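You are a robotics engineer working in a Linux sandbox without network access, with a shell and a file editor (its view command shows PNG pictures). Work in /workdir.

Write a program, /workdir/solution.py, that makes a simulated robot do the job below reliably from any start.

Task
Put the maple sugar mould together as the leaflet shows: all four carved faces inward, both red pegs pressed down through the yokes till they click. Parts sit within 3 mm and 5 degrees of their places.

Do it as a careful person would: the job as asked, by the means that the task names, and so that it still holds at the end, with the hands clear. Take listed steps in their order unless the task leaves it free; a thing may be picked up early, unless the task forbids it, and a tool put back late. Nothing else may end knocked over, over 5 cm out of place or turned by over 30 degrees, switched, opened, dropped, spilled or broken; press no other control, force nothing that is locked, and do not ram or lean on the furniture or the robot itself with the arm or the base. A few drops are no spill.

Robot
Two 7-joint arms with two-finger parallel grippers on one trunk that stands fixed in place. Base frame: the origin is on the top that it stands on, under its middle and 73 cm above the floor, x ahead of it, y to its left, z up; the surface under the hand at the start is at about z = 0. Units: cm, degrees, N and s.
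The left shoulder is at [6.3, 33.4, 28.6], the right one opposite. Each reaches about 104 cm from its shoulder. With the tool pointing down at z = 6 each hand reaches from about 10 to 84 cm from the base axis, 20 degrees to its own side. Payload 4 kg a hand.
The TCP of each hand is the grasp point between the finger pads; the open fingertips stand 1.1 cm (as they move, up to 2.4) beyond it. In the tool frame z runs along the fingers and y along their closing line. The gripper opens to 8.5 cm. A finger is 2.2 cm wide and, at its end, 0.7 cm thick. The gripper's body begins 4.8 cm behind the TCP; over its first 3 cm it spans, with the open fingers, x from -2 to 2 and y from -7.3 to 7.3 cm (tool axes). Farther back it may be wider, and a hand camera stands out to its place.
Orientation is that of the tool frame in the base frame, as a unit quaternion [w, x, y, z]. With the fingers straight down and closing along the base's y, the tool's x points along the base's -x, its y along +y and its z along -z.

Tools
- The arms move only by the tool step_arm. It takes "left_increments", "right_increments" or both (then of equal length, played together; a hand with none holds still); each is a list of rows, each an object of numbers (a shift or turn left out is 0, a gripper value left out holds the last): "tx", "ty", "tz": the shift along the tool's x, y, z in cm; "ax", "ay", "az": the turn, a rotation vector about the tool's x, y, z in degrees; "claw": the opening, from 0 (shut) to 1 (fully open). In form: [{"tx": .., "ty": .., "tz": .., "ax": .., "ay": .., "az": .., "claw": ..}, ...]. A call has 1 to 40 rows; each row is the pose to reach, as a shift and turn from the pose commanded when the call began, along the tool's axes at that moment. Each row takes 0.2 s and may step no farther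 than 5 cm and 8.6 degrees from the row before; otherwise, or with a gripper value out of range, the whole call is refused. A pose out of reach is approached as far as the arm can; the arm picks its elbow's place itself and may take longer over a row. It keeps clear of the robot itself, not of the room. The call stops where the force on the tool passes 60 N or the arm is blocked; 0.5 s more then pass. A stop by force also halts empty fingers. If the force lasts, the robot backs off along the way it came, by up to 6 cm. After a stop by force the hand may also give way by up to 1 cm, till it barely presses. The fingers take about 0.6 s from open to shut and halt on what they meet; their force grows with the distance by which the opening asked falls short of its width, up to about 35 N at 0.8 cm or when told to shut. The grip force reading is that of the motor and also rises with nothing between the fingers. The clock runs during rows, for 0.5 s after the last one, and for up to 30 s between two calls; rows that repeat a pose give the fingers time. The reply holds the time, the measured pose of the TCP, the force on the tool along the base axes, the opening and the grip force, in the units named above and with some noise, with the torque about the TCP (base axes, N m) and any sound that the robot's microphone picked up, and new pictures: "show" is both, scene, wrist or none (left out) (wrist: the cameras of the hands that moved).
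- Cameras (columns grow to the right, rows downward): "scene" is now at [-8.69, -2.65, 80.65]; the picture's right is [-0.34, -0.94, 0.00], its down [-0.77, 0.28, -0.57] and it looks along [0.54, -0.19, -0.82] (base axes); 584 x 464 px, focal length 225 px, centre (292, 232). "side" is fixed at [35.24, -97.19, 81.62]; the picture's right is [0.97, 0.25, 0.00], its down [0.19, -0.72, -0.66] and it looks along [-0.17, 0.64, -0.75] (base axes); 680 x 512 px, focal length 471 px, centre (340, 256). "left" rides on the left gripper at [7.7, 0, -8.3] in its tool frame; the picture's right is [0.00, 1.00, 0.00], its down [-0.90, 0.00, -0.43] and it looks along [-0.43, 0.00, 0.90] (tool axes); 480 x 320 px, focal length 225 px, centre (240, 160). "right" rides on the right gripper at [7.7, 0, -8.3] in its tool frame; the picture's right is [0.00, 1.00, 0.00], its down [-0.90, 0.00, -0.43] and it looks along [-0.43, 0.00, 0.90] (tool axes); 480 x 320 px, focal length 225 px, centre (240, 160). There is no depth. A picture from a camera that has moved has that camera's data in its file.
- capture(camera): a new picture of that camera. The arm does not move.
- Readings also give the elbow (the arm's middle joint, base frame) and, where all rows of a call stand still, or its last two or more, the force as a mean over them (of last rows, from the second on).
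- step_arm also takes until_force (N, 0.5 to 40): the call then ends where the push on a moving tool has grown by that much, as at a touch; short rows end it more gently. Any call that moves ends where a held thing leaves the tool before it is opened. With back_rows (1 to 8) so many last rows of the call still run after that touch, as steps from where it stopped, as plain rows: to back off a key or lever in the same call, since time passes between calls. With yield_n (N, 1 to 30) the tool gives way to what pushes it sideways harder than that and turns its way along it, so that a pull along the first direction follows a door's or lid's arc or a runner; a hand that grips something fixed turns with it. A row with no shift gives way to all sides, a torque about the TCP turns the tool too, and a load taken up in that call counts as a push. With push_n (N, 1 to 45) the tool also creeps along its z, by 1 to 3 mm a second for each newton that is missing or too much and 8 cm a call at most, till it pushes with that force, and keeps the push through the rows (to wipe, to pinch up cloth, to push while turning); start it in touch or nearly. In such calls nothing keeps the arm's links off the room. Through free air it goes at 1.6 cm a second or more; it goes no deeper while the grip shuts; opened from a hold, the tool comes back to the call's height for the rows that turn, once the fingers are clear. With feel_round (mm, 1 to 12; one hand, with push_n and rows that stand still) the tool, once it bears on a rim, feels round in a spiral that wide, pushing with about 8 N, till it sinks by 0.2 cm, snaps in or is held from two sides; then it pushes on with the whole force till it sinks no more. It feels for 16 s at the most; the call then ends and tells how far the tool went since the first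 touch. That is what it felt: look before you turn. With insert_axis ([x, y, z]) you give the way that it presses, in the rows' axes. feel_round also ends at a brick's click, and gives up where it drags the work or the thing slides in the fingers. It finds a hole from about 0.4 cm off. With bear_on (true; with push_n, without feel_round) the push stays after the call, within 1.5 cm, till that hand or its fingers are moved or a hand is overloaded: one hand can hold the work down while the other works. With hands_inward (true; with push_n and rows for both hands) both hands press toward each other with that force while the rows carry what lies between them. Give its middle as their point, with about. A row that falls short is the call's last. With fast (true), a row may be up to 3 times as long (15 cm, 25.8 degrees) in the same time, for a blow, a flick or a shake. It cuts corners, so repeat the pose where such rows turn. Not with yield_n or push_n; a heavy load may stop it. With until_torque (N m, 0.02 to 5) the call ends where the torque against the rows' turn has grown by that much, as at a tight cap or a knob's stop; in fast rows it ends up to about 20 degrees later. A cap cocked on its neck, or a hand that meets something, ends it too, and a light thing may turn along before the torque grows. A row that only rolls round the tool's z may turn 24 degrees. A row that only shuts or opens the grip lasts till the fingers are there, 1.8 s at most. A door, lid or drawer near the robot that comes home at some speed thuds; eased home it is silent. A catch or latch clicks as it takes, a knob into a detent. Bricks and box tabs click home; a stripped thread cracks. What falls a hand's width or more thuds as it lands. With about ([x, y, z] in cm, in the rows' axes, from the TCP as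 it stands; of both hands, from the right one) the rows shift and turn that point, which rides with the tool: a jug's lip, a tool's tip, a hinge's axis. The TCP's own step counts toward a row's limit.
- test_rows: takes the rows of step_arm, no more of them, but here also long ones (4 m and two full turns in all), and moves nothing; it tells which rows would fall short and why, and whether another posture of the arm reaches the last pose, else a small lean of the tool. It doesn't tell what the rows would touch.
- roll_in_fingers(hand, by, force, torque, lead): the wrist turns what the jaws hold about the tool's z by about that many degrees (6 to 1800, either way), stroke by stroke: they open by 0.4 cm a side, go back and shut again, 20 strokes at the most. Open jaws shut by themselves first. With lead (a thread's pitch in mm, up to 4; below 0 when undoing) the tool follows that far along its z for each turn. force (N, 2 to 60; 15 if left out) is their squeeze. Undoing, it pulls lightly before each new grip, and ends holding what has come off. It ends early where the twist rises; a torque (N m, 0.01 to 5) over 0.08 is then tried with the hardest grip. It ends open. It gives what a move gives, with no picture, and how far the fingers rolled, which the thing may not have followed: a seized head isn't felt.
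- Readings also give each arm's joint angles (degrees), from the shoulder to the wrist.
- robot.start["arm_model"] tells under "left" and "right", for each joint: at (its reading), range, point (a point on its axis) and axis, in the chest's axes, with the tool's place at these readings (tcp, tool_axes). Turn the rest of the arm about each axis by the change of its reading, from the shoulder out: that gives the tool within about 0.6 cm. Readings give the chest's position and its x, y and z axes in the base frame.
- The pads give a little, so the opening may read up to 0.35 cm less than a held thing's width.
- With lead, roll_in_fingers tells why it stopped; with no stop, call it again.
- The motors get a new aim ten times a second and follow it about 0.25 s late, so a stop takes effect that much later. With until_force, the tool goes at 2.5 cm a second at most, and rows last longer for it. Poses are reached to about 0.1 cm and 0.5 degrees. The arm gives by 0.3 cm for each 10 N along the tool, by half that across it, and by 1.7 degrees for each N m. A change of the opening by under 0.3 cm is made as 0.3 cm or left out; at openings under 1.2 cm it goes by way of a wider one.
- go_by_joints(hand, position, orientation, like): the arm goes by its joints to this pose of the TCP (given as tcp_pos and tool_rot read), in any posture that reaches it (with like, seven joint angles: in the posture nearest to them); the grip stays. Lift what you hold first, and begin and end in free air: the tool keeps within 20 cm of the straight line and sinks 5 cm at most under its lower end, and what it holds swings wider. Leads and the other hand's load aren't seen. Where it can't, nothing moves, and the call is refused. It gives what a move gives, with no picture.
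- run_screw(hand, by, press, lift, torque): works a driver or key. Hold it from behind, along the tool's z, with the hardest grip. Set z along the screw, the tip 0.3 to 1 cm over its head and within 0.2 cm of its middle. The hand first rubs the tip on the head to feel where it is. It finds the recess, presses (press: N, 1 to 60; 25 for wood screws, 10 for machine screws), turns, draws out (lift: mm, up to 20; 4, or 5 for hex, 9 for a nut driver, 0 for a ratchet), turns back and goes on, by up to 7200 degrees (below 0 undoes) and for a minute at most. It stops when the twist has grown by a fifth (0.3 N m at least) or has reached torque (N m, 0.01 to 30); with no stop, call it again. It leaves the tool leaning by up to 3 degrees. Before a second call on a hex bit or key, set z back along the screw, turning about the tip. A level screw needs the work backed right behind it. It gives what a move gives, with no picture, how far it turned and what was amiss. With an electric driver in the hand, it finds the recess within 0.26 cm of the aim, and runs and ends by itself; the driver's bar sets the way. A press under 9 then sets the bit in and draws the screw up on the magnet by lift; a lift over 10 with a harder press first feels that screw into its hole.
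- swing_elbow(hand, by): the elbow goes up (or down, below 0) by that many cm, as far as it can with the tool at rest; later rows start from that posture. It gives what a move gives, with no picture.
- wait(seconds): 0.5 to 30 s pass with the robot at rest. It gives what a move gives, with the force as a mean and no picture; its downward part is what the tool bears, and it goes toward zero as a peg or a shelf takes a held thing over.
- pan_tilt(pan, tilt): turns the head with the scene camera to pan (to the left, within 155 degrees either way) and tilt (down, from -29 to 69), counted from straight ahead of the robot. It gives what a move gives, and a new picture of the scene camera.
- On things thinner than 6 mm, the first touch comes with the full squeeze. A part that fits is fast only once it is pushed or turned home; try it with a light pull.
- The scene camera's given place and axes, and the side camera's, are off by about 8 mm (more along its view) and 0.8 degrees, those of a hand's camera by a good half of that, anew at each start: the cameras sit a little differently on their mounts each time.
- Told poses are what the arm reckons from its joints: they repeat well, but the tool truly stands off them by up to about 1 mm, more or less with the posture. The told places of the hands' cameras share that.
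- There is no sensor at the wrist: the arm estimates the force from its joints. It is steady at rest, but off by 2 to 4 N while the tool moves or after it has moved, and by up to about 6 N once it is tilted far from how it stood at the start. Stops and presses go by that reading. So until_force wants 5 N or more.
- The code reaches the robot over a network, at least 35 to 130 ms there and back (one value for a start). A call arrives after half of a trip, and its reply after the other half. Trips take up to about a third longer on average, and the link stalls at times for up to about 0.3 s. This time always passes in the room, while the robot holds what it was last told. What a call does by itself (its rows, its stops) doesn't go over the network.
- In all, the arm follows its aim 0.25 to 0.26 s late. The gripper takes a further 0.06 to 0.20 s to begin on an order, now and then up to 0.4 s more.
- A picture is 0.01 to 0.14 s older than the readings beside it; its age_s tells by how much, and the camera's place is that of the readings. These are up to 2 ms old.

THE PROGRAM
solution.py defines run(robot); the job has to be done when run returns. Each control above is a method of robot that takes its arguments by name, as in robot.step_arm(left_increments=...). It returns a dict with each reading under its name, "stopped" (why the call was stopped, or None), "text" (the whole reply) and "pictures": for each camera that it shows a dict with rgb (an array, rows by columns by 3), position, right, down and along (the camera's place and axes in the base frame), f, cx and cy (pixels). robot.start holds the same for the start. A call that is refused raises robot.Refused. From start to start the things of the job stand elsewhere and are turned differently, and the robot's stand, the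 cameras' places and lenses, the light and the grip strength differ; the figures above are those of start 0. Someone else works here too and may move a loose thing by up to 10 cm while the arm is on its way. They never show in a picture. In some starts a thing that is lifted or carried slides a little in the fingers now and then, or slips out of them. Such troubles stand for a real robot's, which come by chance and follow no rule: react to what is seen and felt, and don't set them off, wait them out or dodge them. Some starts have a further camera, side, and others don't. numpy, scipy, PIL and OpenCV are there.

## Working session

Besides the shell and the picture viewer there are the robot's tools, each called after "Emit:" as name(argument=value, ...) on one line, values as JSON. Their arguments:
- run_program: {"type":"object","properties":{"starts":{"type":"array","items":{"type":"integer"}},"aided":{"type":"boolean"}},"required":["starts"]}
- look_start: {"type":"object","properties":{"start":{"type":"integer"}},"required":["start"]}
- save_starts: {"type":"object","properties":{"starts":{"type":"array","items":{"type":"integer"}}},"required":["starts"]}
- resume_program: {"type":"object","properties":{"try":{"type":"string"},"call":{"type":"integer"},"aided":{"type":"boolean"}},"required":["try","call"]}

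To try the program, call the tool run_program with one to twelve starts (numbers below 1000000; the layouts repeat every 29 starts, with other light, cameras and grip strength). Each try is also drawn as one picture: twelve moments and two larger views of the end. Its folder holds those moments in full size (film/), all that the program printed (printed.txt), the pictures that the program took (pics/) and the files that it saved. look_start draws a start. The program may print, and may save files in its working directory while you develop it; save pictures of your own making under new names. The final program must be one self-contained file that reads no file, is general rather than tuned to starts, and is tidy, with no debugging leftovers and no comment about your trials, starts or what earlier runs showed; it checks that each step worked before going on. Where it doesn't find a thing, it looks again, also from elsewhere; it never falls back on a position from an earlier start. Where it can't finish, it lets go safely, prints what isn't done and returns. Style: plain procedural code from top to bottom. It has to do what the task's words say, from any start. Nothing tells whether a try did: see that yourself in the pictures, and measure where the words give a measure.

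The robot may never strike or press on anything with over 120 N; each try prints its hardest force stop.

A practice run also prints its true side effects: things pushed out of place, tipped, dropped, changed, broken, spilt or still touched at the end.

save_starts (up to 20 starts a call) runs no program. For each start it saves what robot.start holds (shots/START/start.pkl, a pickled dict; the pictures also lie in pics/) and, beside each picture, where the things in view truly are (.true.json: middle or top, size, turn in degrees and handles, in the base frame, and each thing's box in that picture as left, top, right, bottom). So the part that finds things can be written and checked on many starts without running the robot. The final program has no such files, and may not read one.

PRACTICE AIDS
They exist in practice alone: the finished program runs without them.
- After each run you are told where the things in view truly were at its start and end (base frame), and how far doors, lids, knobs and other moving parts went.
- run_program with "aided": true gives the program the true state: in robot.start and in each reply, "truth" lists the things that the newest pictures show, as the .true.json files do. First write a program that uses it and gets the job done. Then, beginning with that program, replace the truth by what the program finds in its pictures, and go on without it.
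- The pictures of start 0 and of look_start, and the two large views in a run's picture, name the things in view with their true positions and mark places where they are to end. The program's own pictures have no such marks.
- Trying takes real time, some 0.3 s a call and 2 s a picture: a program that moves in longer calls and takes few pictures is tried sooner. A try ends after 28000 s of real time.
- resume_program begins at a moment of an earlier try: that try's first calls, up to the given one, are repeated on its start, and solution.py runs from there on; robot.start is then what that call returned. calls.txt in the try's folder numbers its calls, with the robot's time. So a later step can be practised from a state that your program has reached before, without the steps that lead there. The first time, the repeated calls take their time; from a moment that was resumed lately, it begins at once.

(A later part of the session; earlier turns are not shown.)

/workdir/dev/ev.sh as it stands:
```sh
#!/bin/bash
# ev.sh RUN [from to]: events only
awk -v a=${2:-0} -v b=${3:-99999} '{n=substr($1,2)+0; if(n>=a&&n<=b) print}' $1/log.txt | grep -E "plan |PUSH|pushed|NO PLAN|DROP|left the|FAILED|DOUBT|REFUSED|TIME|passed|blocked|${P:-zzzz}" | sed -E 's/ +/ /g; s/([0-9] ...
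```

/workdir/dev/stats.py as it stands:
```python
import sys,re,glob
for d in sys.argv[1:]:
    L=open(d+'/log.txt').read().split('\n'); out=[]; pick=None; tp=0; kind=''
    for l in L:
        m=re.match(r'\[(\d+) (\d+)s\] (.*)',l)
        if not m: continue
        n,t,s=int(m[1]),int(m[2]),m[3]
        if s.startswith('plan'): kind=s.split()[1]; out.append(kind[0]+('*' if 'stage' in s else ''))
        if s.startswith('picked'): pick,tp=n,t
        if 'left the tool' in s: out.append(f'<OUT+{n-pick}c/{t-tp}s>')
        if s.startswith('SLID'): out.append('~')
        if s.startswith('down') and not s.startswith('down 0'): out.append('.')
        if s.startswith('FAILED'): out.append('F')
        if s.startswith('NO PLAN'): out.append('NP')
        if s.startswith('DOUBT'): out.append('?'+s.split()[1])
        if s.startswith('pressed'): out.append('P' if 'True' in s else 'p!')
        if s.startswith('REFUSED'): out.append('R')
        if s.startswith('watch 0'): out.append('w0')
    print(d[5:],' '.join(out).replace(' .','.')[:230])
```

```bash
cd /workdir; python3 dev/stats.py runs/017*; for s in 3 21 6; do echo "== $s"; P="found (end|yoke)zz" W=120 dev/ev.sh runs/017_start$s 100 | tail -42; done
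```

```text
017_start11 s s e e <OUT+3c/4s> F NP F e* e R y <OUT+2c/4s> F y ~ y ~ p P p P
017_start19 s s ?side ~ e ~ e <OUT+5c/9s> F NP F e* ?end w0 ~ e <OUT+2c/3s> F e y ~ y ~ ~ p ~ ~ ~ ~. ~ ~. ~ ~. ~ ~. ~. ~ ~ ~. ~. P p <OUT+9c/21s> F p* ~ p ~ ~ ~.. P
017_start20 s <OUT+5c/9s> F s s e <OUT+7c/18s> F s s F e* e* R e ~ e ~ y y <OUT+3c/4s> F y* y* y ~ p P p <OUT+6c/16s> F p! p! p! F p! p! P
017_start21 s s e e <OUT+12c/19s> F y y F y <OUT+4c/8s> F NP NP F NP NP F NP NP F NP NP F NP NP F NP NP F NP NP F NP NP F NP NP F NP NP F F
017_start22 s s e <OUT+3c/4s> F NP F e* R e ~ e y y p <OUT+7c/23s> F p! p! p! F p! p! p! F p! p! p! F P p P
017_start23 s s <OUT+8c/28s> F s e <OUT+3c/4s> F e* e* e e y y p ~ <OUT+12c/23s> F p P p P
017_start26 s <OUT+5c/7s> F s* s* s s e e y ~. y p P p P
017_start28 s <OUT+6c/15s> F s e e y <OUT+13c/24s> F <OUT+16c/28s> y R y ~ p P p <OUT+3c/4s> F p* ~ p P
017_start3 s F s ~ ~ ~ s <OUT+6c/19s> F s e <OUT+5c/7s> F R NP e NP NP F NP F NP F NP F NP F NP F F
017_start6 s <OUT+5c/8s> F s* ~ s R s* s e e <OUT+5c/9s> F NP NP F NP NP F NP NP F NP NP F NP NP F NP NP F NP NP F NP NP F NP NP F NP NP F NP NP F NP NP F F
017_start8 s ~ s <OUT+1c/2s> F s e ~ e y y <OUT+3c/4s> F y* R ~ y ~ p P p <OUT+3c/4s> F p ~ P
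017_start9 s s <OUT+3c/4s> F s* ~ s e e ~ y F y ?end F y ~ y <OUT+10c/26s> F <OUT+13c/30s> y p ~ P p ?peg F p P
== 3
[113 325s] DROP left the tool above side [ 18.2 -21.1 18.8 ]
[115 328s] FAILED
[169 500s] plan side left 87.4 [ -2.6 0. 6.2 -180. 0. 0. ] mould [ 18.2 -21.1 1.3 -0.0 0.0 157.3]
[201 570s] plan end right 41.8 [ 0.4 0. 7.3 178.4 -0. -23.4] mould [ 14.9 -15.9 2.1 -0.0 0.0 67.4]
[216 611s] DROP left the tool travel end [ 26.9 -24.9 19.8 ]
[218 615s] FAILED
[301 984s] REFUSED go_by_joints it found no way there; nothing moved [ 84.7 21. -4. 91.5 6.3 64.9 119.3] [ -35.4 -2.2 0.
[309 1019s] NO PLAN end
[309 1019s] plan end left 115.6 [ -1.2 0. 6.9 -166.2 0. -68.8] mould [ 24.1 -19.8 2.1 -0.0 -0.0 -112.7]
[342 1107s] NO PLAN end
[342 1107s] NO PLAN end
[342 1107s] FAILED
[431 1510s] NO PLAN end
[431 1510s] FAILED
[520 1929s] NO PLAN end
[520 1929s] FAILED
[631 2412s] NO PLAN end
[631 2412s] FAILED
[716 2820s] NO PLAN end
[716 2820s] FAILED
[801 3233s] NO PLAN end
[801 3233s] FAILED
[891 3675s] FAILED
== 21
[127 329s] plan end right 0.2 [ 0. 0. 7.3 -180. 0. 0. ] mould [19.5 22.1 2.1 -0.0 -0.0 84.0]
[159 393s] plan end left 1.4 [ 0. 0. 7.3 -180. 0. 0. ] mould [ 29.4 21.2 2.2 0.0 -0.0 -95.8]
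[181 443s] DROP left the tool above end [29.5 21.2 16.1]
[183 446s] FAILED
[238 618s] plan yoke left 19.0 [ 5.4 0. 3.1 0. 180. 0. ] mould [31.9 20.9 6.0 -0.0 -0.0 84.1]
[273 705s] plan yoke right 21.9 [ 5.4 0. 3.1 0. 180. 0. ] mould [ 16.9 22.4 5.9 0.0 -0.0 -95.9]
[279 731s] FAILED
[333 919s] plan yoke right 60.0 [ -5.4 0. 3.1 0. 180. 0. ] mould [16.9 22.4 5.9 0.0 -0.1 84.0]
[345 950s] DROP left the tool travel yoke [37.5 14.4 29.7]
[347 954s] FAILED
[409 1193s] NO PLAN yoke
[409 1193s] NO PLAN yoke
[409 1193s] FAILED
[468 1422s] NO PLAN yoke
[468 1422s] NO PLAN yoke
[468 1422s] FAILED
[526 1638s] NO PLAN yoke
[526 1638s] NO PLAN yoke
[526 1638s] FAILED
[584 1867s] NO PLAN yoke
[584 1867s] NO PLAN yoke
[584 1867s] FAILED
[648 2097s] NO PLAN yoke
[648 2097s] NO PLAN yoke
[648 2097s] FAILED
[707 2322s] NO PLAN yoke
[707 2322s] NO PLAN yoke
[707 2322s] FAILED
[768 2542s] NO PLAN yoke
[768 2542s] NO PLAN yoke
[768 2542s] FAILED
[825 2762s] NO PLAN yoke
[825 2762s] NO PLAN yoke
[825 2762s] FAILED
[884 2992s] NO PLAN yoke
[884 2992s] NO PLAN yoke
[884 2992s] FAILED
[944 3220s] NO PLAN yoke
[944 3220s] NO PLAN yoke
[944 3220s] FAILED
[1006 3452s] FAILED
== 6
[241 763s] plan side right 0.1 [ 0. 0. 6.2 0. 180. 0. ] mould [ 25.0 23.4 1.3 -0.0 -0.0 -89.7]
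[275 825s] plan end right 0.3 [ 0. 0. 7.3 -180. 0. 0. ] mould [21.5 28.3 2.1 -0.1 0. 0.4]
[307 889s] plan end right 41.5 [ -0.4 0. 7.3 0. 165. 0. ] mould [ 21.7 18.3 2.2 -0.0 -0.1 -179.4 ]
[321 920s] DROP left the tool travel end [20.4 15.5 20.3]
[323 923s] FAILED
[377 1133s] NO PLAN end
[377 1133s] NO PLAN end
[377 1133s] FAILED
[430 1348s] NO PLAN end
[430 1348s] NO PLAN end
[430 1348s] FAILED
[487 1548s] NO PLAN end
[487 1548s] NO PLAN end
[487 1548s] FAILED
[542 1744s] NO PLAN end
[542 1744s] NO PLAN end
[542 1744s] FAILED
[596 1947s] NO PLAN end
[596 1947s] NO PLAN end
[596 1947s] FAILED
[648 2129s] NO PLAN end
[648 2129s] NO PLAN end
[648 2129s] FAILED
[703 2333s] NO PLAN end
[703 2333s] NO PLAN end
[703 2333s] FAILED
[757 2522s] NO PLAN end
[757 2522s] NO PLAN end
[757 2522s] FAILED
[811 2718s] NO PLAN end
[811 2718s] NO PLAN end
[811 2718s] FAILED
[864 2924s] NO PLAN end
[864 2924s] NO PLAN end
[864 2924s] FAILED
[919 3120s] NO PLAN end
[919 3120s] NO PLAN end
[919 3120s] FAILED
[973 3296s] NO PLAN end
[973 3296s] NO PLAN end
[973 3296s] FAILED
[1028 3501s] FAILED
```

```bash
cd /workdir && ls && wc -l src/*.py && cat dev/build.sh && cat dev/devtail.py && ls runs | tail -15
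```

```text
dev
pics
runs
shots
solution.py
src
start0
    67 src/1_head.py
   166 src/2_shapes.py
   363 src/3_arm.py
   524 src/4_vision.py
   349 src/5_look.py
   235 src/6_plan.py
   389 src/7_work.py
  2093 total
#!/bin/bash
cd /workdir; cat src/*.py dev/devtail.py "$@" > solution.py; python3 -c "import solution"


# ---- dev only
import pickle, time, copy
np.set_printoptions(precision=3, suppress=True, linewidth=200)
LOG, CALLS = [], [0]
def note(*a):
    LOG.append(f"[{CALLS[0]} {STATE['reading']['time']:.0f}s] " + " ".join(f"{x:.3f}" if isinstance(x, float) else str(x).replace("np.float64", "") for x in a))
    open("log.txt", "a").write(LOG[-1] + "\n")
_call, _look, _run = call, look, run
def snapshot():
    return copy.deepcopy({k: v for k, v in STATE.items() if k not in ("robot", "reading")})
def call(control, **k):
    pickle.dump(snapshot(), STATES); STATES.flush()
    try:
        r = _call(control, **k)
    except STATE["robot"].Refused as e:
        CALLS[0] += 1; note("REFUSED", control, str(e)[:150], *([joints(k["hand"]), np.array(k["like"])] if "like" in k else [])); raise
    CALLS[0] += 1
    if control == "capture":
        pickle.dump((CALLS[0], k["camera"], r["pictures"][k["camera"]], {a: b for a, b in STATE["reading"].items() if a not in ("pictures", "truth")} | {"truth": r.get("truth")}, snapshot()), PICS); PICS.flush()
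    else:
        if r["stopped"]: note("STOP", control, r["stopped"][:120])
        for line in r["text"].split("\n"):
            if "sound" in line or "heard" in line or "out of reach" in line: note("SOUND", line[:160])
    return r
def run(robot):
    global PICS, STATES
    PICS, STATES = open("pics.pkl", "wb"), open("states.pkl", "wb")
    t0 = time.process_time()
    _run(robot)
    note("cpu", time.process_time() - t0)
STOP_AFTER = 12
016_start5
016_start7
016_start8
017_start11
017_start19
017_start20
017_start21
017_start22
017_start23
017_start26
017_start28
017_start3
017_start6
017_start8
017_start9
```

```bash
cd /workdir && cat src/1_head.py src/2_shapes.py src/3_arm.py
```

```text
"""Puts the maple sugar mould together: sides, ends, yokes and pegs, in the leaflet's order.

Lengths are in cm and angles in degrees. A pose is a 4 x 4 matrix in the base frame.
Everything is found with the two hand cameras, by fitting the edges of known shapes.
"""
import itertools

import cv2
import numpy as np
from scipy import fft, ndimage
from scipy.spatial import cKDTree
from scipy.spatial.transform import Rotation

HANDS = ("left", "right")
STATE = {}


# ---------------------------------------------------------------- poses

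def pose(shift=(0, 0, 0), turn=(0, 0, 0)):
    """A pose from a shift and a rotation vector."""
    frame = np.eye(4)
    frame[:3, :3] = Rotation.from_rotvec(turn, degrees=True).as_matrix()
    frame[:3, 3] = shift
    return frame


def twist(frame):
    """The shift and the rotation vector of a pose, as six numbers."""
    return np.r_[frame[:3, 3], Rotation.from_matrix(frame[:3, :3]).as_rotvec(degrees=True)]


def inverse(frame):
    return np.linalg.inv(frame)


def apply(frame, points):
    return np.asarray(points, float) @ frame[:3, :3].T + frame[:3, 3]


def raised(frame, height):
    return pose((0, 0, height)) @ frame


def gap(first, second):
    """How far two poses are apart: distance and angle."""
    change = twist(inverse(first) @ second)
    return np.linalg.norm(change[:3]), np.linalg.norm(change[3:])


def pointing_down(place, yaw, tilt=0.0):
    """A tool pose with the camera looking toward yaw and the fingers tilted that way."""
    return pose(place, (0, 0, yaw)) @ pose(turn=(0, 180 - tilt, 0))


def heading(way):
    return np.degrees(np.arctan2(way[1], way[0]))


def grid(*axes):
    return np.array(list(itertools.product(*axes)), float)


def unit(vectors):
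    return vectors / np.maximum(np.linalg.norm(vectors, axis=-1, keepdims=True), 1e-9)


# ---------------------------------------------------------------- shapes
# Each shape stands on its own z = 0. Carved faces look along their own -y.

def box(x, y, z):
    """A convex solid is a list of planes: outward normal and distance."""
    return np.c_[np.r_[np.eye(3), -np.eye(3)], [x[1], y[1], z[1], -x[0], -y[0], -z[0]]]


def loop(corners):
    corners = [tuple(corner) for corner in corners]
    return list(zip(corners, corners[1:] + corners[:1]))


def oblong(x, y, z):
    return loop([(x[0], y[0], z), (x[1], y[0], z), (x[1], y[1], z), (x[0], y[1], z)])


def around(count):
    angles = np.arange(count) * 2 * np.pi / count
    return np.c_[np.cos(angles), np.sin(angles), np.zeros(count)]


def ring(centre, radius):
    count = 16 if radius < 0.5 else 40
    return loop(centre + around(count) * radius * (1 + 3.3 / count ** 2))


def cone(low, high, low_radius, high_radius):
    slope = (high_radius - low_radius) / (high - low)
    walls = np.c_[around(12)[:, :2], np.full(12, -slope), np.full(12, 0.96 * (low_radius - slope * low))]
    return np.r_[walls, [[0, 0, 1, high], [0, 0, -1, -low]]]


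def is_hidden(points, eye, solids):
    """Tells for each point whether a solid stands between it and the eye."""
    height = np.einsum("nk,spk->nsp", points, solids[..., :3]) - solids[..., 3] + 0.02
    climb = np.einsum("nk,spk->nsp", eye - points, solids[..., :3]) + 1e-9
    share = -height / climb
    return (np.where(climb < 0, share, 0).max(axis=2) < np.where(climb > 0, share, 1).min(axis=2)).any(axis=1)


def is_inside(points, solids, depth=0.0):
    return (np.einsum("nk,spk->nsp", points, solids[..., :3]) < solids[..., 3] - depth).all(axis=2).any(axis=1)


def along_edges(edges, spacing):
    """Points on edges, with each one's direction and the number of its edge."""
    points, ways, numbers = [], [], []
    for number, (first, second) in enumerate(np.array(edges, float)):
        count = max(1, int(np.linalg.norm(second - first) / spacing))
        points.append(first + np.arange(1, count + 1)[:, None] / (count + 1) * (second - first))
        ways.append(np.tile(unit(second - first), (count, 1)))
        numbers.append(np.full(count, number))
    return np.concatenate(points), np.concatenate(ways), np.concatenate(numbers)


def shape(size, edges, solids, cones=(), bulk=None, spacing=0.2):
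    size = np.array(size, float)
    solids = list(solids) + [cone(*numbers) for numbers in cones]
    planes = max(map(len, solids))
    solids = np.array([np.resize(solid, (planes, 4)) for solid in solids])
    body = grid(*(np.linspace(-1, 1, int(length / 1.2) + 2) * length / 2 for length in size)) + [0, 0, size[2] / 2]
    skin = along_edges(edges, 1.0)[0]
    return {"size": size, "edges": along_edges(edges, spacing), "solids": solids, "cones": cones,
            "skin": np.r_[skin, body[is_inside(body, solids, -0.01)]],
            "bulk": bulk or [(pose((0, 0, size[2] / 2)), size / 2, 0)]}


def base_shape():
    edges = oblong((-11, 11), (-5.5, 5.5), 2.2) + oblong((-11, 11), (-5.5, 5.5), 0)
    solids = [box((-11, 11), (-5.5, 5.5), (0, 1.4)), box((-11, 11), (-2.6, 2.6), (0, 2.2))]
    for s in (1, -1):
        edges += ring((7.5 * s, 0, 2.2), 0.44)
        edges += oblong((-10.05, 10.05), (2.6 * s, 4.2 * s), 2.2) + oblong((-10.05, 10.05), (2.6 * s, 4.2 * s), 1.4)
        solids += [box((-11, 11), sorted((4.2 * s, 5.5 * s)), (0, 2.2)),
                   box(sorted((10.05 * s, 11 * s)), (-5.5, 5.5), (0, 2.2))]
    return shape((22, 11, 2.2), edges, solids, spacing=0.3)


def side_shape():
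    half_top = [(6.45, 0.75), (6.45, -0.75), (5.75, -0.75), (5.75, -0.25), (4.25, -0.25), (4.25, -0.75)]
    edges = loop([(x, y, 6.6) for x, y in half_top] + [(-x, y, 6.6) for x, y in half_top[::-1]])
    edges += oblong((-10, 10), (-0.75, 0.75), 0)
    solids = [box((-4.25, 4.25), (-0.75, 0.75), (0, 6.6)), box((-6.45, 6.45), (-0.25, 0.75), (0, 6.6))]
    for s in (1, -1):
        edges += oblong((8.55 * s, 10 * s), (-0.75, 0.75), 6.6) + oblong((6.45 * s, 8.55 * s), (-0.75, 0.75), 5.6)
        edges += [((x * s, y, low), (x * s, y, 6.6))
                  for x, low in ((10, 0.3), (8.55, 5.6), (6.45, 5.6)) for y in (0.75, -0.75)]
        edges += [((x * s, -0.75, 0.3), (x * s, -0.75, 6.6)) for x in (4.25, 5.75)]
        solids += [box(sorted((a * s, b * s)), (-0.75, 0.75), (0, top))
                   for a, b, top in ((5.75, 6.45, 6.6), (5.75, 10, 5.6), (8.55, 10, 6.6))]
    return shape((20, 1.5, 6.6), edges, solids)


def end_shape():
    outline = [(-3.1, 0), (-3.1, 5.8), (-1.4, 7.8), (1.4, 7.8), (3.1, 5.8), (3.1, 0)]
    edges = [edge for y in (0.7, -0.7) for edge in loop([(x, y, z) for x, z in outline])]
    edges += [((x, -0.7, z), (x, 0.7, z)) for x, z in outline]
    slope = unit(np.array([2.0, 0, 1.7]))
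    slopes = [[s * slope[0], 0, slope[2], slope @ (3.1, 0, 5.8)] for s in (1, -1)]
    return shape((6.2, 1.4, 7.8), edges, [np.r_[box((-3.1, 3.1), (-0.7, 0.7), (0, 7.8)), slopes]],
                 bulk=[(pose((0, 0, top / 2)), np.array([x, 0.7, top / 2]), 0)
                       for x, top in ((3.1, 6.1), (2.7, 6.7), (2.2, 7.3), (1.7, 7.8))])


def yoke_shape():
    half = [(5.6, 3), (5.6, 0), (4.2, 0), (4.2, 1), (2.6, 1), (2.6, 0)]
    outline = half + [(-x, z) for x, z in half[::-1]]
    edges = [edge for y in (1, -1) for edge in loop([(x, y, z) for x, z in outline])]
    edges += [((x, -1, z), (x, 1, z)) for x, z in outline] + ring((0, 0, 3), 0.44) + ring((0, 0, 0), 0.44)
    solids = [box(x, (-1, 1), (low, 3))
              for x, low in (((-5.6, 5.6), 1), ((-2.6, 2.6), 0), ((4.2, 5.6), 0), ((-5.6, -4.2), 0))]
    return shape((11.2, 2, 3), edges, solids)


def peg_shape():
    edges = ring((0, 0, 9.5), 0.7) + ring((0, 0, 9.2), 1.0) + ring((0, 0, 7.7), 1.0) + ring((0, 0, 0.12), 0.27)
    bulk = [(pose((0, 0, 8.6)), np.array([0, 0, 0.9]), 1.0), (pose((0, 0, 3.85)), np.array([0, 0, 3.85]), 0.4)]
    return shape((2, 2, 9.5), edges, [], [(0.35, 7.7, 0.4, 0.4), (7.7, 9.2, 1.0, 1.0)], bulk)


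def block_shape():
    edges = oblong((-4.5, 4.5), (-2.2, 2.2), 3.2) + oblong((-4.5, 4.5), (-2.2, 2.2), 0)
    edges += [((x, y, 0), (x, y, 3.2)) for x in (-4.5, 4.5) for y in (-2.2, 2.2)]
    return shape((9, 4.4, 3.2), edges, [box((-4.5, 4.5), (-2.2, 2.2), (0, 3.2))], spacing=0.3)


def vessel_shape(height, foot, rim, handle=0.0):
    bulk = [(pose((0, 0, height / 6)), np.array([0, 0, height / 6]), (2 * foot + rim) / 3),
            (pose((0, 0, height * 2 / 3)), np.array([0, 0, height / 3]), rim + handle)]
    edges = ring((0, 0, height), rim) + ring((0, 0, 0), foot)
    return shape((2 * rim, 2 * rim, height), edges, [], [(0, height, foot, rim)], bulk, 0.5)


def leaflet_shape():
    """A sheet that faces its own -y and leans back on a stand; its dark plan of the mould helps to find it."""
    lean, length = pose((0, -9.6, 0.2), (-30, 0, 0)), 30.3
    edges = loop(apply(lean, [(-21, 0, 0), (21, 0, 0), (21, 0, length), (-21, 0, length)]))
    edges += 3 * loop(apply(lean, [(5.8, 0, 3.1), (19.5, 0, 3.1), (19.5, 0, 10.2), (5.8, 0, 10.2)]))
    front = -lean[:3, 1]
    wedge = np.r_[box((-21, 21), (-9.6, 5.6), (-1, 26.5)), [[*front, front @ lean[:3, 3]]]]
    bulk = [(lean @ pose((0, 5, length / 2)), np.array([21, 5, length / 2]), 0),
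            (pose((0, 5, 10)), np.array([21.0, 5, 10]), 0)]
    return shape((42, 19.3, 26.5), edges, [wedge], bulk=bulk, spacing=1.0)


SHAPES = {"base": base_shape(), "side": side_shape(), "end": end_shape(), "yoke": yoke_shape(),
          "peg": peg_shape(), "block": block_shape(), "tumbler": vessel_shape(10.5, 2.7, 3.6),
          "pitcher": vessel_shape(19, 5.0, 6.2, 1.5), "leaflet": leaflet_shape()}


def farthest(kind, first, second):
    """How far a point of a shape moves at the most between two poses."""
    skin = SHAPES[kind]["skin"]
    return np.linalg.norm(apply(first, skin) - apply(second, skin), axis=1).max()


# A peg: the height of its head's middle, its shaft's width, and how high it stands in its place till it is pressed.
HEAD, SHAFT, PROUD = 8.6, 0.8, 0.6

# Where the parts belong, in the base's own frame and in the order of the work.
PLACES = {"side": [pose((0, 3.4, 1.4)), pose((0, -3.4, 1.4), (0, 0, 180))],
          "end": [pose((5, 0, 2.2), (0, 0, -90)), pose((-5, 0, 2.2), (0, 0, 90))],
          "yoke": [pose((x, 0, 6), (0, 0, 90)) for x in (7.5, -7.5)],
          "peg": [pose((x, 0, 1.3)) for x in (7.5, -7.5)]}

# ---------------------------------------------------------------- the arms' geometry

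UPPER_ARM, FOREARM, WRIST_TO_TCP = 42.08, 31.44, 30.95
FULL_OPENING = 8.5
SWIVELS = np.arange(-70, 71, 10.0)


def read_arm_models(start):
    origin, axes = np.array(start["chest position"], float), np.array(start["chest axes"], float)
    STATE["arm"] = {}
    for hand in HANDS:
        model = start["arm_model"][hand]
        points = np.array(model["point"]) @ axes + origin
        ways = unit(np.array(model["axis"]) @ axes)
        STATE["arm"][hand] = {
            "at": np.array(model["at"]), "range": np.array(model["range"]), "points": points, "axes": ways,
            "crosses": np.cross(np.eye(3), ways[:, None]), "tcp": np.array(model["tcp"]) @ axes + origin,
            "tool": Rotation.from_matrix((np.array(model["tool_axes"]) @ axes).T).as_matrix(),
            "shoulder": np.r_[points[0, :2], points[1, 2]]}


def forward(hand, postures):
    """Tool poses, joint places and joint axes for rows of joint angles."""
    arm = STATE["arm"][hand]
    angles = np.radians(np.atleast_2d(postures) - arm["at"])[:, :, None, None]
    count = len(angles)
    turn, shift = np.tile(np.eye(3), (count, 1, 1)), np.zeros((count, 3))
    places, axes = np.empty((count, 7, 3)), np.empty((count, 7, 3))
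    turns = np.eye(3) + np.sin(angles) * arm["crosses"] + (1 - np.cos(angles)) * (arm["crosses"] @ arm["crosses"])
    for j in range(7):
        places[:, j] = turn @ arm["points"][j] + shift
        axes[:, j] = turn @ arm["axes"][j]
        turn = turn @ turns[:, j]
        shift = places[:, j] - turn @ arm["points"][j]
    tools = np.tile(np.eye(4), (count, 1, 1))
    tools[:, :3, :3], tools[:, :3, 3] = turn @ arm["tool"], turn @ arm["tcp"] + shift
    return tools, places, axes


def follow(hand, postures, tool, rounds=4):
    """Moves the joints as little as they can to reach a tool pose; also tells which postures got there."""
    postures = np.atleast_2d(postures)
    for _ in range(rounds):
        tools, places, axes = forward(hand, postures)
        turn = Rotation.from_matrix(tool[:3, :3] @ tools[:, :3, :3].transpose(0, 2, 1)).as_rotvec()
        miss = np.c_[tool[:3, 3] - tools[:, :3, 3], 20 * turn]
        lever = np.concatenate([np.cross(axes, tools[:, None, :3, 3] - places), 20 * axes], 2)
        step = lever @ np.linalg.solve(lever.transpose(0, 2, 1) @ lever + 0.05 * np.eye(6), miss[..., None])
        postures = postures + np.degrees(step[..., 0])
    return postures, np.linalg.norm(miss, axis=1) < 0.1


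def joint_room(hand, postures):
    """Degrees left to each joint's nearer end."""
    ends = STATE["arm"][hand]["range"]
    return np.minimum(postures - ends[:, 0], ends[:, 1] - postures)


def within_range(hand, postures):
    return (joint_room(hand, postures) > [8, 8, 8, 3.5, 8, 4, 8]).all(axis=-1)


def postures_for(hand, tool):
    """Joint angles that reach a tool pose, for a fan of elbow places."""
    mirror = np.diag([1.0, 1.0 if hand == "left" else -1.0, 1.0])
    wrist = mirror @ (tool[:3, 3] - WRIST_TO_TCP * tool[:3, 2] - STATE["arm"][hand]["shoulder"])
    reach = np.linalg.norm(wrist)
    if not 24 < reach < UPPER_ARM + FOREARM - 1:
        return np.zeros((0, 7))
    line = wrist / reach
    along = (UPPER_ARM ** 2 - FOREARM ** 2 + reach ** 2) / (2 * reach)
    up = unit(np.array([0, 0, 1.0]) - line * line[2])
    swivel = np.radians(SWIVELS)[:, None]
    elbow = along * line + np.sqrt(UPPER_ARM ** 2 - along ** 2) * (
        np.cos(swivel) * up + np.sin(swivel) * np.cross(line, up))
    q1, q2 = np.arctan2(elbow[:, 1], elbow[:, 0]), np.arccos(elbow[:, 2] / UPPER_ARM)
    q1, q2 = np.r_[q1, q1 + np.pi], np.r_[q2, -q2]
    upper = Rotation.from_euler("ZY", np.c_[q1, q2])
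    fore = upper.inv().apply(np.tile(unit(wrist - elbow), (2, 1)))
    q3, q4 = np.arctan2(fore[:, 1], fore[:, 0]), np.arccos(fore[:, 2])
    rest = (upper * Rotation.from_euler("ZY", np.c_[q3, q4])).inv().as_matrix() \
        @ mirror @ tool[:3, :3] @ mirror @ np.diag([-1.0, -1.0, 1.0])
    q5, q6 = np.arctan2(rest[:, 1, 2], rest[:, 0, 2]), np.arccos(np.clip(rest[:, 2, 2], -1, 1))
    q7 = np.arctan2(rest[:, 2, 1], -rest[:, 2, 0])
    postures, reached = follow(hand, np.degrees(np.c_[-q1, q2, q3, q4, q5, q6, q7]), tool)
    postures = (postures + 180) % 360 - 180
    return postures[reached & within_range(hand, postures)]


def strain(hand, postures):
    """A cost that grows as a posture twists, stretches or nears the joints' ends."""
    near = np.maximum(0, [25, 20, 25, 9, 25, 14, 25] - joint_room(hand, postures))
    return (near ** 2 @ [0.2, 0.2, 0.2, 2, 0.2, 0.6, 0.2] + 0.3 * np.abs(postures[:, 2]) + 0.2 * np.abs(postures[:, 4])
            + np.maximum(0, np.abs(postures[:, 0]) - 100) + np.maximum(0, 40 - postures[:, 3])
            + np.maximum(0, 25 - postures[:, 5]))


def fingertip(opening):
    """How far the fingertips stand beyond the TCP."""
    return np.sqrt(5.7 ** 2 - (opening / 2 - 0.6) ** 2) - 3.3


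def hand_balls(opening):
    """The gripper and wrist as balls (x, y, z, radius) in the tool frame."""
    half, tip = opening / 2, fingertip(opening)
    finger = [grid((-1.1, 0, 1.1), (half, half + 0.7), [tip], [0]),
              grid((-1.1, 0, 1.1), (half, half + 1.3), tip - np.array([0.7, 1.6, 2.6, 3.6]), [0])]
    knuckle = [np.interp(opening, (0, 3.4, 8.5), way) for way in ((4.8, 5.6, 6.1), (-6.0, -6.8, -8.3))]
    for y, z in np.linspace((half + 1.8, tip - 4.9), knuckle, 4):
        finger.append(grid((-0.7, 0.7), [y], [z], [1.3]))
    finger = np.concatenate(finger)
    return np.concatenate([
        finger, finger * [1, -1, 1, 1], grid([0], (-2.2, 0, 2.2), (-6.8, -8.5), [2.1]),
        grid([0], [0], (-12, -15, -18, -21, -24), [4.0]), grid([0], [0], (-28, -31), [5.2]),
        grid([-4.0], [0], (-9.5, -11), [2.1]), [[8.3, 0, -9.7, 2.4], [5.5, 0, -11.3, 1.2]],
        grid([6.5], (-2.7, 0, 2.7), [-14.8], [2.1])])


def arm_balls(places):
    """Centres of balls along the upper arm and the forearm."""
    share = np.linspace(0, 1, 8)[1:, None]
    return np.concatenate([places[:, None, a] + share * (places[:, None, b] - places[:, None, a])
                           for a, b in ((1, 3), (3, 5))], 1)


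# ---------------------------------------------------------------- keeping clear

def rod(first, second, radius):
    """An obstacle is a pose, half sizes and a radius that rounds it about its z."""
    first, second = np.array(first, float), np.array(second, float)
    frame = pose((first + second) / 2)
    frame[:3, :3] = Rotation.align_vectors([second - first], [[0, 0, 1]])[0].as_matrix()
    return frame, np.array([0, 0, np.linalg.norm(second - first) / 2]), radius


def fixed_robot():
    """The mast with its foot, bracket and head, and the arms' columns."""
    found = [rod((0, 0, 0), (0, 0, 8), 5.0), (pose((-2.2, 0, 9)), np.array([7.0, 0.3, 2.0]), 2.8),
             rod((0, 0, 10), (-16, 0, 75), 2.2), rod((-13, 0, 68), (-13, 0, 92), 9.0)]
    for hand in HANDS:
        x, y, z = STATE["arm"][hand]["shoulder"]
        found += [rod((x, y, 0), (x, y, z - 8), 4.9), rod((x, y, z - 8), (x, y, z + 5), 6.3)]
    return found


def other_hand(hand):
    return HANDS[hand == "left"]


def robot_obstacles(hand, posture=None):
    """What of the robot this hand must keep clear of, with the other arm as it is now or in a given posture."""
    other = other_hand(hand)
    tools, places, _ = forward(other, joints(other) if posture is None else posture)
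    elbow, wrist = places[0, 3], places[0, 5]
    found = fixed_robot() + [rod(places[0, 1], elbow + 5 * unit(elbow - places[0, 1]), 6.5),
                             rod(elbow, wrist + 5 * unit(wrist - elbow), 6.5),
                             rod(*apply(tools[0], [(0, 0, -36), (0, 0, -17)]), 6.5),
                             rod(*apply(tools[0], [(2, 0, -17), (2, 0, 2.5)]), 9.5)]
    return [(frame, half + [0, 0, 0.5], radius + 0.5) for frame, half, radius in found]


def thing_obstacles(skip=()):
    found = []
    for thing in STATE["things"]:
        if not thing["hand"] and not any(thing is other for other in skip):
            found += [(thing["pose"] @ frame, half, radius) for frame, half, radius in SHAPES[thing["kind"]]["bulk"]]
    return found


def distance_to(obstacles, points):
    nearest = np.full(points.shape[:-1], 99.0)
    for frame, half, radius in obstacles:
        out = np.abs((points - frame[:3, 3]) @ frame[:3, :3]) - half
        flat = np.hypot(np.maximum(out[..., 0], 0), np.maximum(out[..., 1], 0)) \
            + np.minimum(np.maximum(out[..., 0], out[..., 1]), 0) - radius
        nearest = np.minimum(nearest, np.hypot(np.maximum(flat, 0), np.maximum(out[..., 2], 0))
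                             + np.minimum(np.maximum(flat, out[..., 2]), 0))
    return nearest


def tool_clearance(tools, balls, obstacles):
    """The least distance from balls that ride on the tool to the obstacles, for each tool pose."""
    tools = np.reshape(tools, (-1, 4, 4))
    points = balls[:, :3] @ tools[:, :3, :3].transpose(0, 2, 1) + tools[:, None, :3, 3]
    return (distance_to(obstacles, points) - balls[:, 3]).min(axis=1)


def surroundings():
    """The table, and the bounds that keep the arms off the walls ahead and to the left."""
    slab = np.array([200.0, 200.0, 50.0])
    return [(pose((0, 0, -50)), slab, 0), (pose((258, 0, 50)), slab, 0), (pose((0, 268, 50)), slab, 0)]


def all_obstacles(hand):
    return robot_obstacles(hand) + thing_obstacles() + surroundings()


def arm_clearance(hand, postures, balls, obstacles):
    """The least distance of the arm's links from the obstacles, and of the hand from its own upper arm."""
    tools, places, _ = forward(hand, postures)
    centres = arm_balls(places)
    links = (distance_to(obstacles, centres[:, 2:]) - 5.2).min(axis=1)
    low = balls[balls[:, 2] > -22]
    points = low[:, :3] @ tools[:, :3, :3].transpose(0, 2, 1) + tools[:, None, :3, 3]
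    way = (places[:, 3] - places[:, 1])[:, None]
    points = points - places[:, None, 1]
    share = np.clip((points * way).sum(axis=2, keepdims=True) / UPPER_ARM ** 2, 0, 1)
    own = (np.linalg.norm(points - share * way, axis=2) - low[:, 3] - 5.5).min(axis=1)
    return np.minimum(links, own)


def carried_balls(hand, opening=None):
    """The hand as it is now, with what it holds."""
    balls = hand_balls(width(hand) if opening is None else opening)
    for thing in STATE["things"]:
        if thing["hand"] == hand:
            balls = np.r_[balls, load_balls(thing["kind"], thing["held"])]
    return balls


def load_balls(kind, held):
    skin = apply(held, SHAPES[kind]["skin"])
    return np.c_[skin, np.zeros(len(skin))]


def clearance(hand, postures, balls, obstacles):
    return np.minimum(tool_clearance(forward(hand, postures)[0], balls, obstacles),
                      arm_clearance(hand, postures, balls, obstacles))


# ---------------------------------------------------------------- moving

def call(control, **arguments):
    """Runs one of the robot's controls and keeps its readings."""
    reply = getattr(STATE["robot"], control)(**arguments)
    if "left_tcp_pos" in reply:
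        STATE["reading"] = reply
    return reply


def joints(hand):
    return np.array(STATE["reading"][hand + "_joint angles"], float)


def width(hand):
    return STATE["reading"][hand + "_width"]


def force(hand):
    return np.array(STATE["reading"][hand + "_contact_force"], float)


def tool_pose(hand):
    frame = pose(STATE["reading"][hand + "_tcp_pos"])
    frame[:3, :3] = Rotation.from_quat(np.roll(STATE["reading"][hand + "_tool_rot"], -1)).as_matrix()
    return frame


def rows_through(hand, targets, stride=3.0, turn=6.0):
    """Rows that lead in straight lines through tool poses."""
    rows, origin = [], inverse(tool_pose(hand))
    last = np.eye(4)
    for target in targets:
        target = origin @ target
        change = twist(inverse(last) @ target)
        count = int(np.ceil(max(np.linalg.norm(change[:3]) / stride, np.linalg.norm(change[3:]) / turn, 1)))
        for share in np.arange(1, count + 1) / count:
            numbers = twist(last @ pose(change[:3] * share, change[3:] * share))
            rows.append(dict(zip(("tx", "ty", "tz", "ax", "ay", "az"), map(float, numbers))))
        last = target
    return rows


def step(hand, rows, **options):
    return call("step_arm", **{hand + "_increments": rows}, **options)


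def move(hand, *targets, stride=3.0, turn=6.0, **options):
    """Moves the tool in straight lines; tells whether it went all the way without a stop."""
    rows = rows_through(hand, targets, stride, turn)
    if len(rows) > 40:
        return move(hand, *targets, stride=min(stride * 1.3, 4.9), turn=min(turn * 1.3, 8.5), **options)
    reply = step(hand, rows, **options)
    return not reply["stopped"] and "out of reach" not in reply["text"]


def set_opening(hand, opening):
    step(hand, [{"claw": float(np.clip(opening / FULL_OPENING, 0, 1))}] * 2)


def joint_line(first, second):
    return np.linspace(first, second, int(np.abs(second - first).max() / 3) + 2)


def route(hand, goal):
    """Postures that lead to the goal along straight lines of the joints; empty if there is no way.

    Two trees of such lines grow from the start and from the goal till they meet.
    """
    balls, obstacles, ends = carried_balls(hand), all_obstacles(hand), np.array([joints(hand), goal])
    room = clearance(hand, ends, balls, obstacles)

    def advance(first, second):
        line = joint_line(first, second)
        needed = np.minimum(2.5, (room - 0.3 + 0.05 * np.abs(line[:, None] - ends).max(axis=2)).min(axis=1))
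        blocked = np.flatnonzero(clearance(hand, line, balls, obstacles) < needed)
        return (line[max(blocked[0] - 2, 0)], False) if len(blocked) else (second, True)

    if advance(*ends)[1]:
        return [goal]
    random = STATE["random"]
    aims = ends[0] + np.clip(random.normal(0.6, 0.7, (2500, 1)), 0, 1) * (goal - ends[0])
    aims += random.normal(size=(2500, 7)) * [30, 20, 20, 25, 20, 25, 40] * random.uniform(0.2, 1.2, (2500, 1))
    aims = aims[within_range(hand, aims) & (forward(hand, aims)[0][:, 2, 2] < -0.3)]
    trees = [[[end]] for end in ends]
    for number, aim in enumerate(aims[clearance(hand, aims, balls, obstacles) > 4][:500]):
        for tree in trees[::(-1) ** number]:
            branch = min(tree, key=lambda branch: np.linalg.norm(branch[-1] - aim))
            aim, arrived = advance(branch[-1], aim)
            tree.append(branch + [aim])
        if arrived:
            stops, kept = trees[0][-1] + trees[1][-1][-2::-1], [0]
            while kept[-1] < len(stops) - 1:
                kept.append(next(k for k in range(len(stops) - 1, 0, -1)
                                 if k == kept[-1] + 1 or advance(stops[kept[-1]], stops[k])[1]))
            return [stops[k] for k in kept[1:]]
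    return []


def go_by_joints(hand, posture, splits=2):
    """One straight line of the joints; if the robot refuses it, it is tried in halves."""
    tool = forward(hand, posture)[0][0]
    try:
        return not call("go_by_joints", hand=hand, position=tool[:3, 3].tolist(), like=posture.tolist(),
                        orientation=np.roll(Rotation.from_matrix(tool[:3, :3]).as_quat(), 1).tolist())["stopped"]
    except STATE["robot"].Refused:
        if not splits:
            return None
    return go_by_joints(hand, (joints(hand) + posture) / 2, splits - 1) and go_by_joints(hand, posture, splits - 1)


def travel(hand, goal):
    """Takes the arm to a posture. Gives True if it got there, False if it was stopped, None if there is no way."""
    arrived = None
    for stop in route(hand, goal):
        arrived = go_by_joints(hand, stop)
        if not arrived:
            break
    return arrived


def ranked_postures(hand, tool, margin=2.0):
    """Clear postures for a tool pose, the easiest first."""
    postures = postures_for(hand, tool)
    if len(postures):
        postures = postures[clearance(hand, postures, carried_balls(hand), all_obstacles(hand)) > margin]
    return postures[np.argsort(strain(hand, postures) + 0.08 * np.abs(postures - joints(hand)).sum(axis=1))]


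def go_to(hand, tool):
    return any(travel(hand, posture) for posture in ranked_postures(hand, tool)[:3])
```

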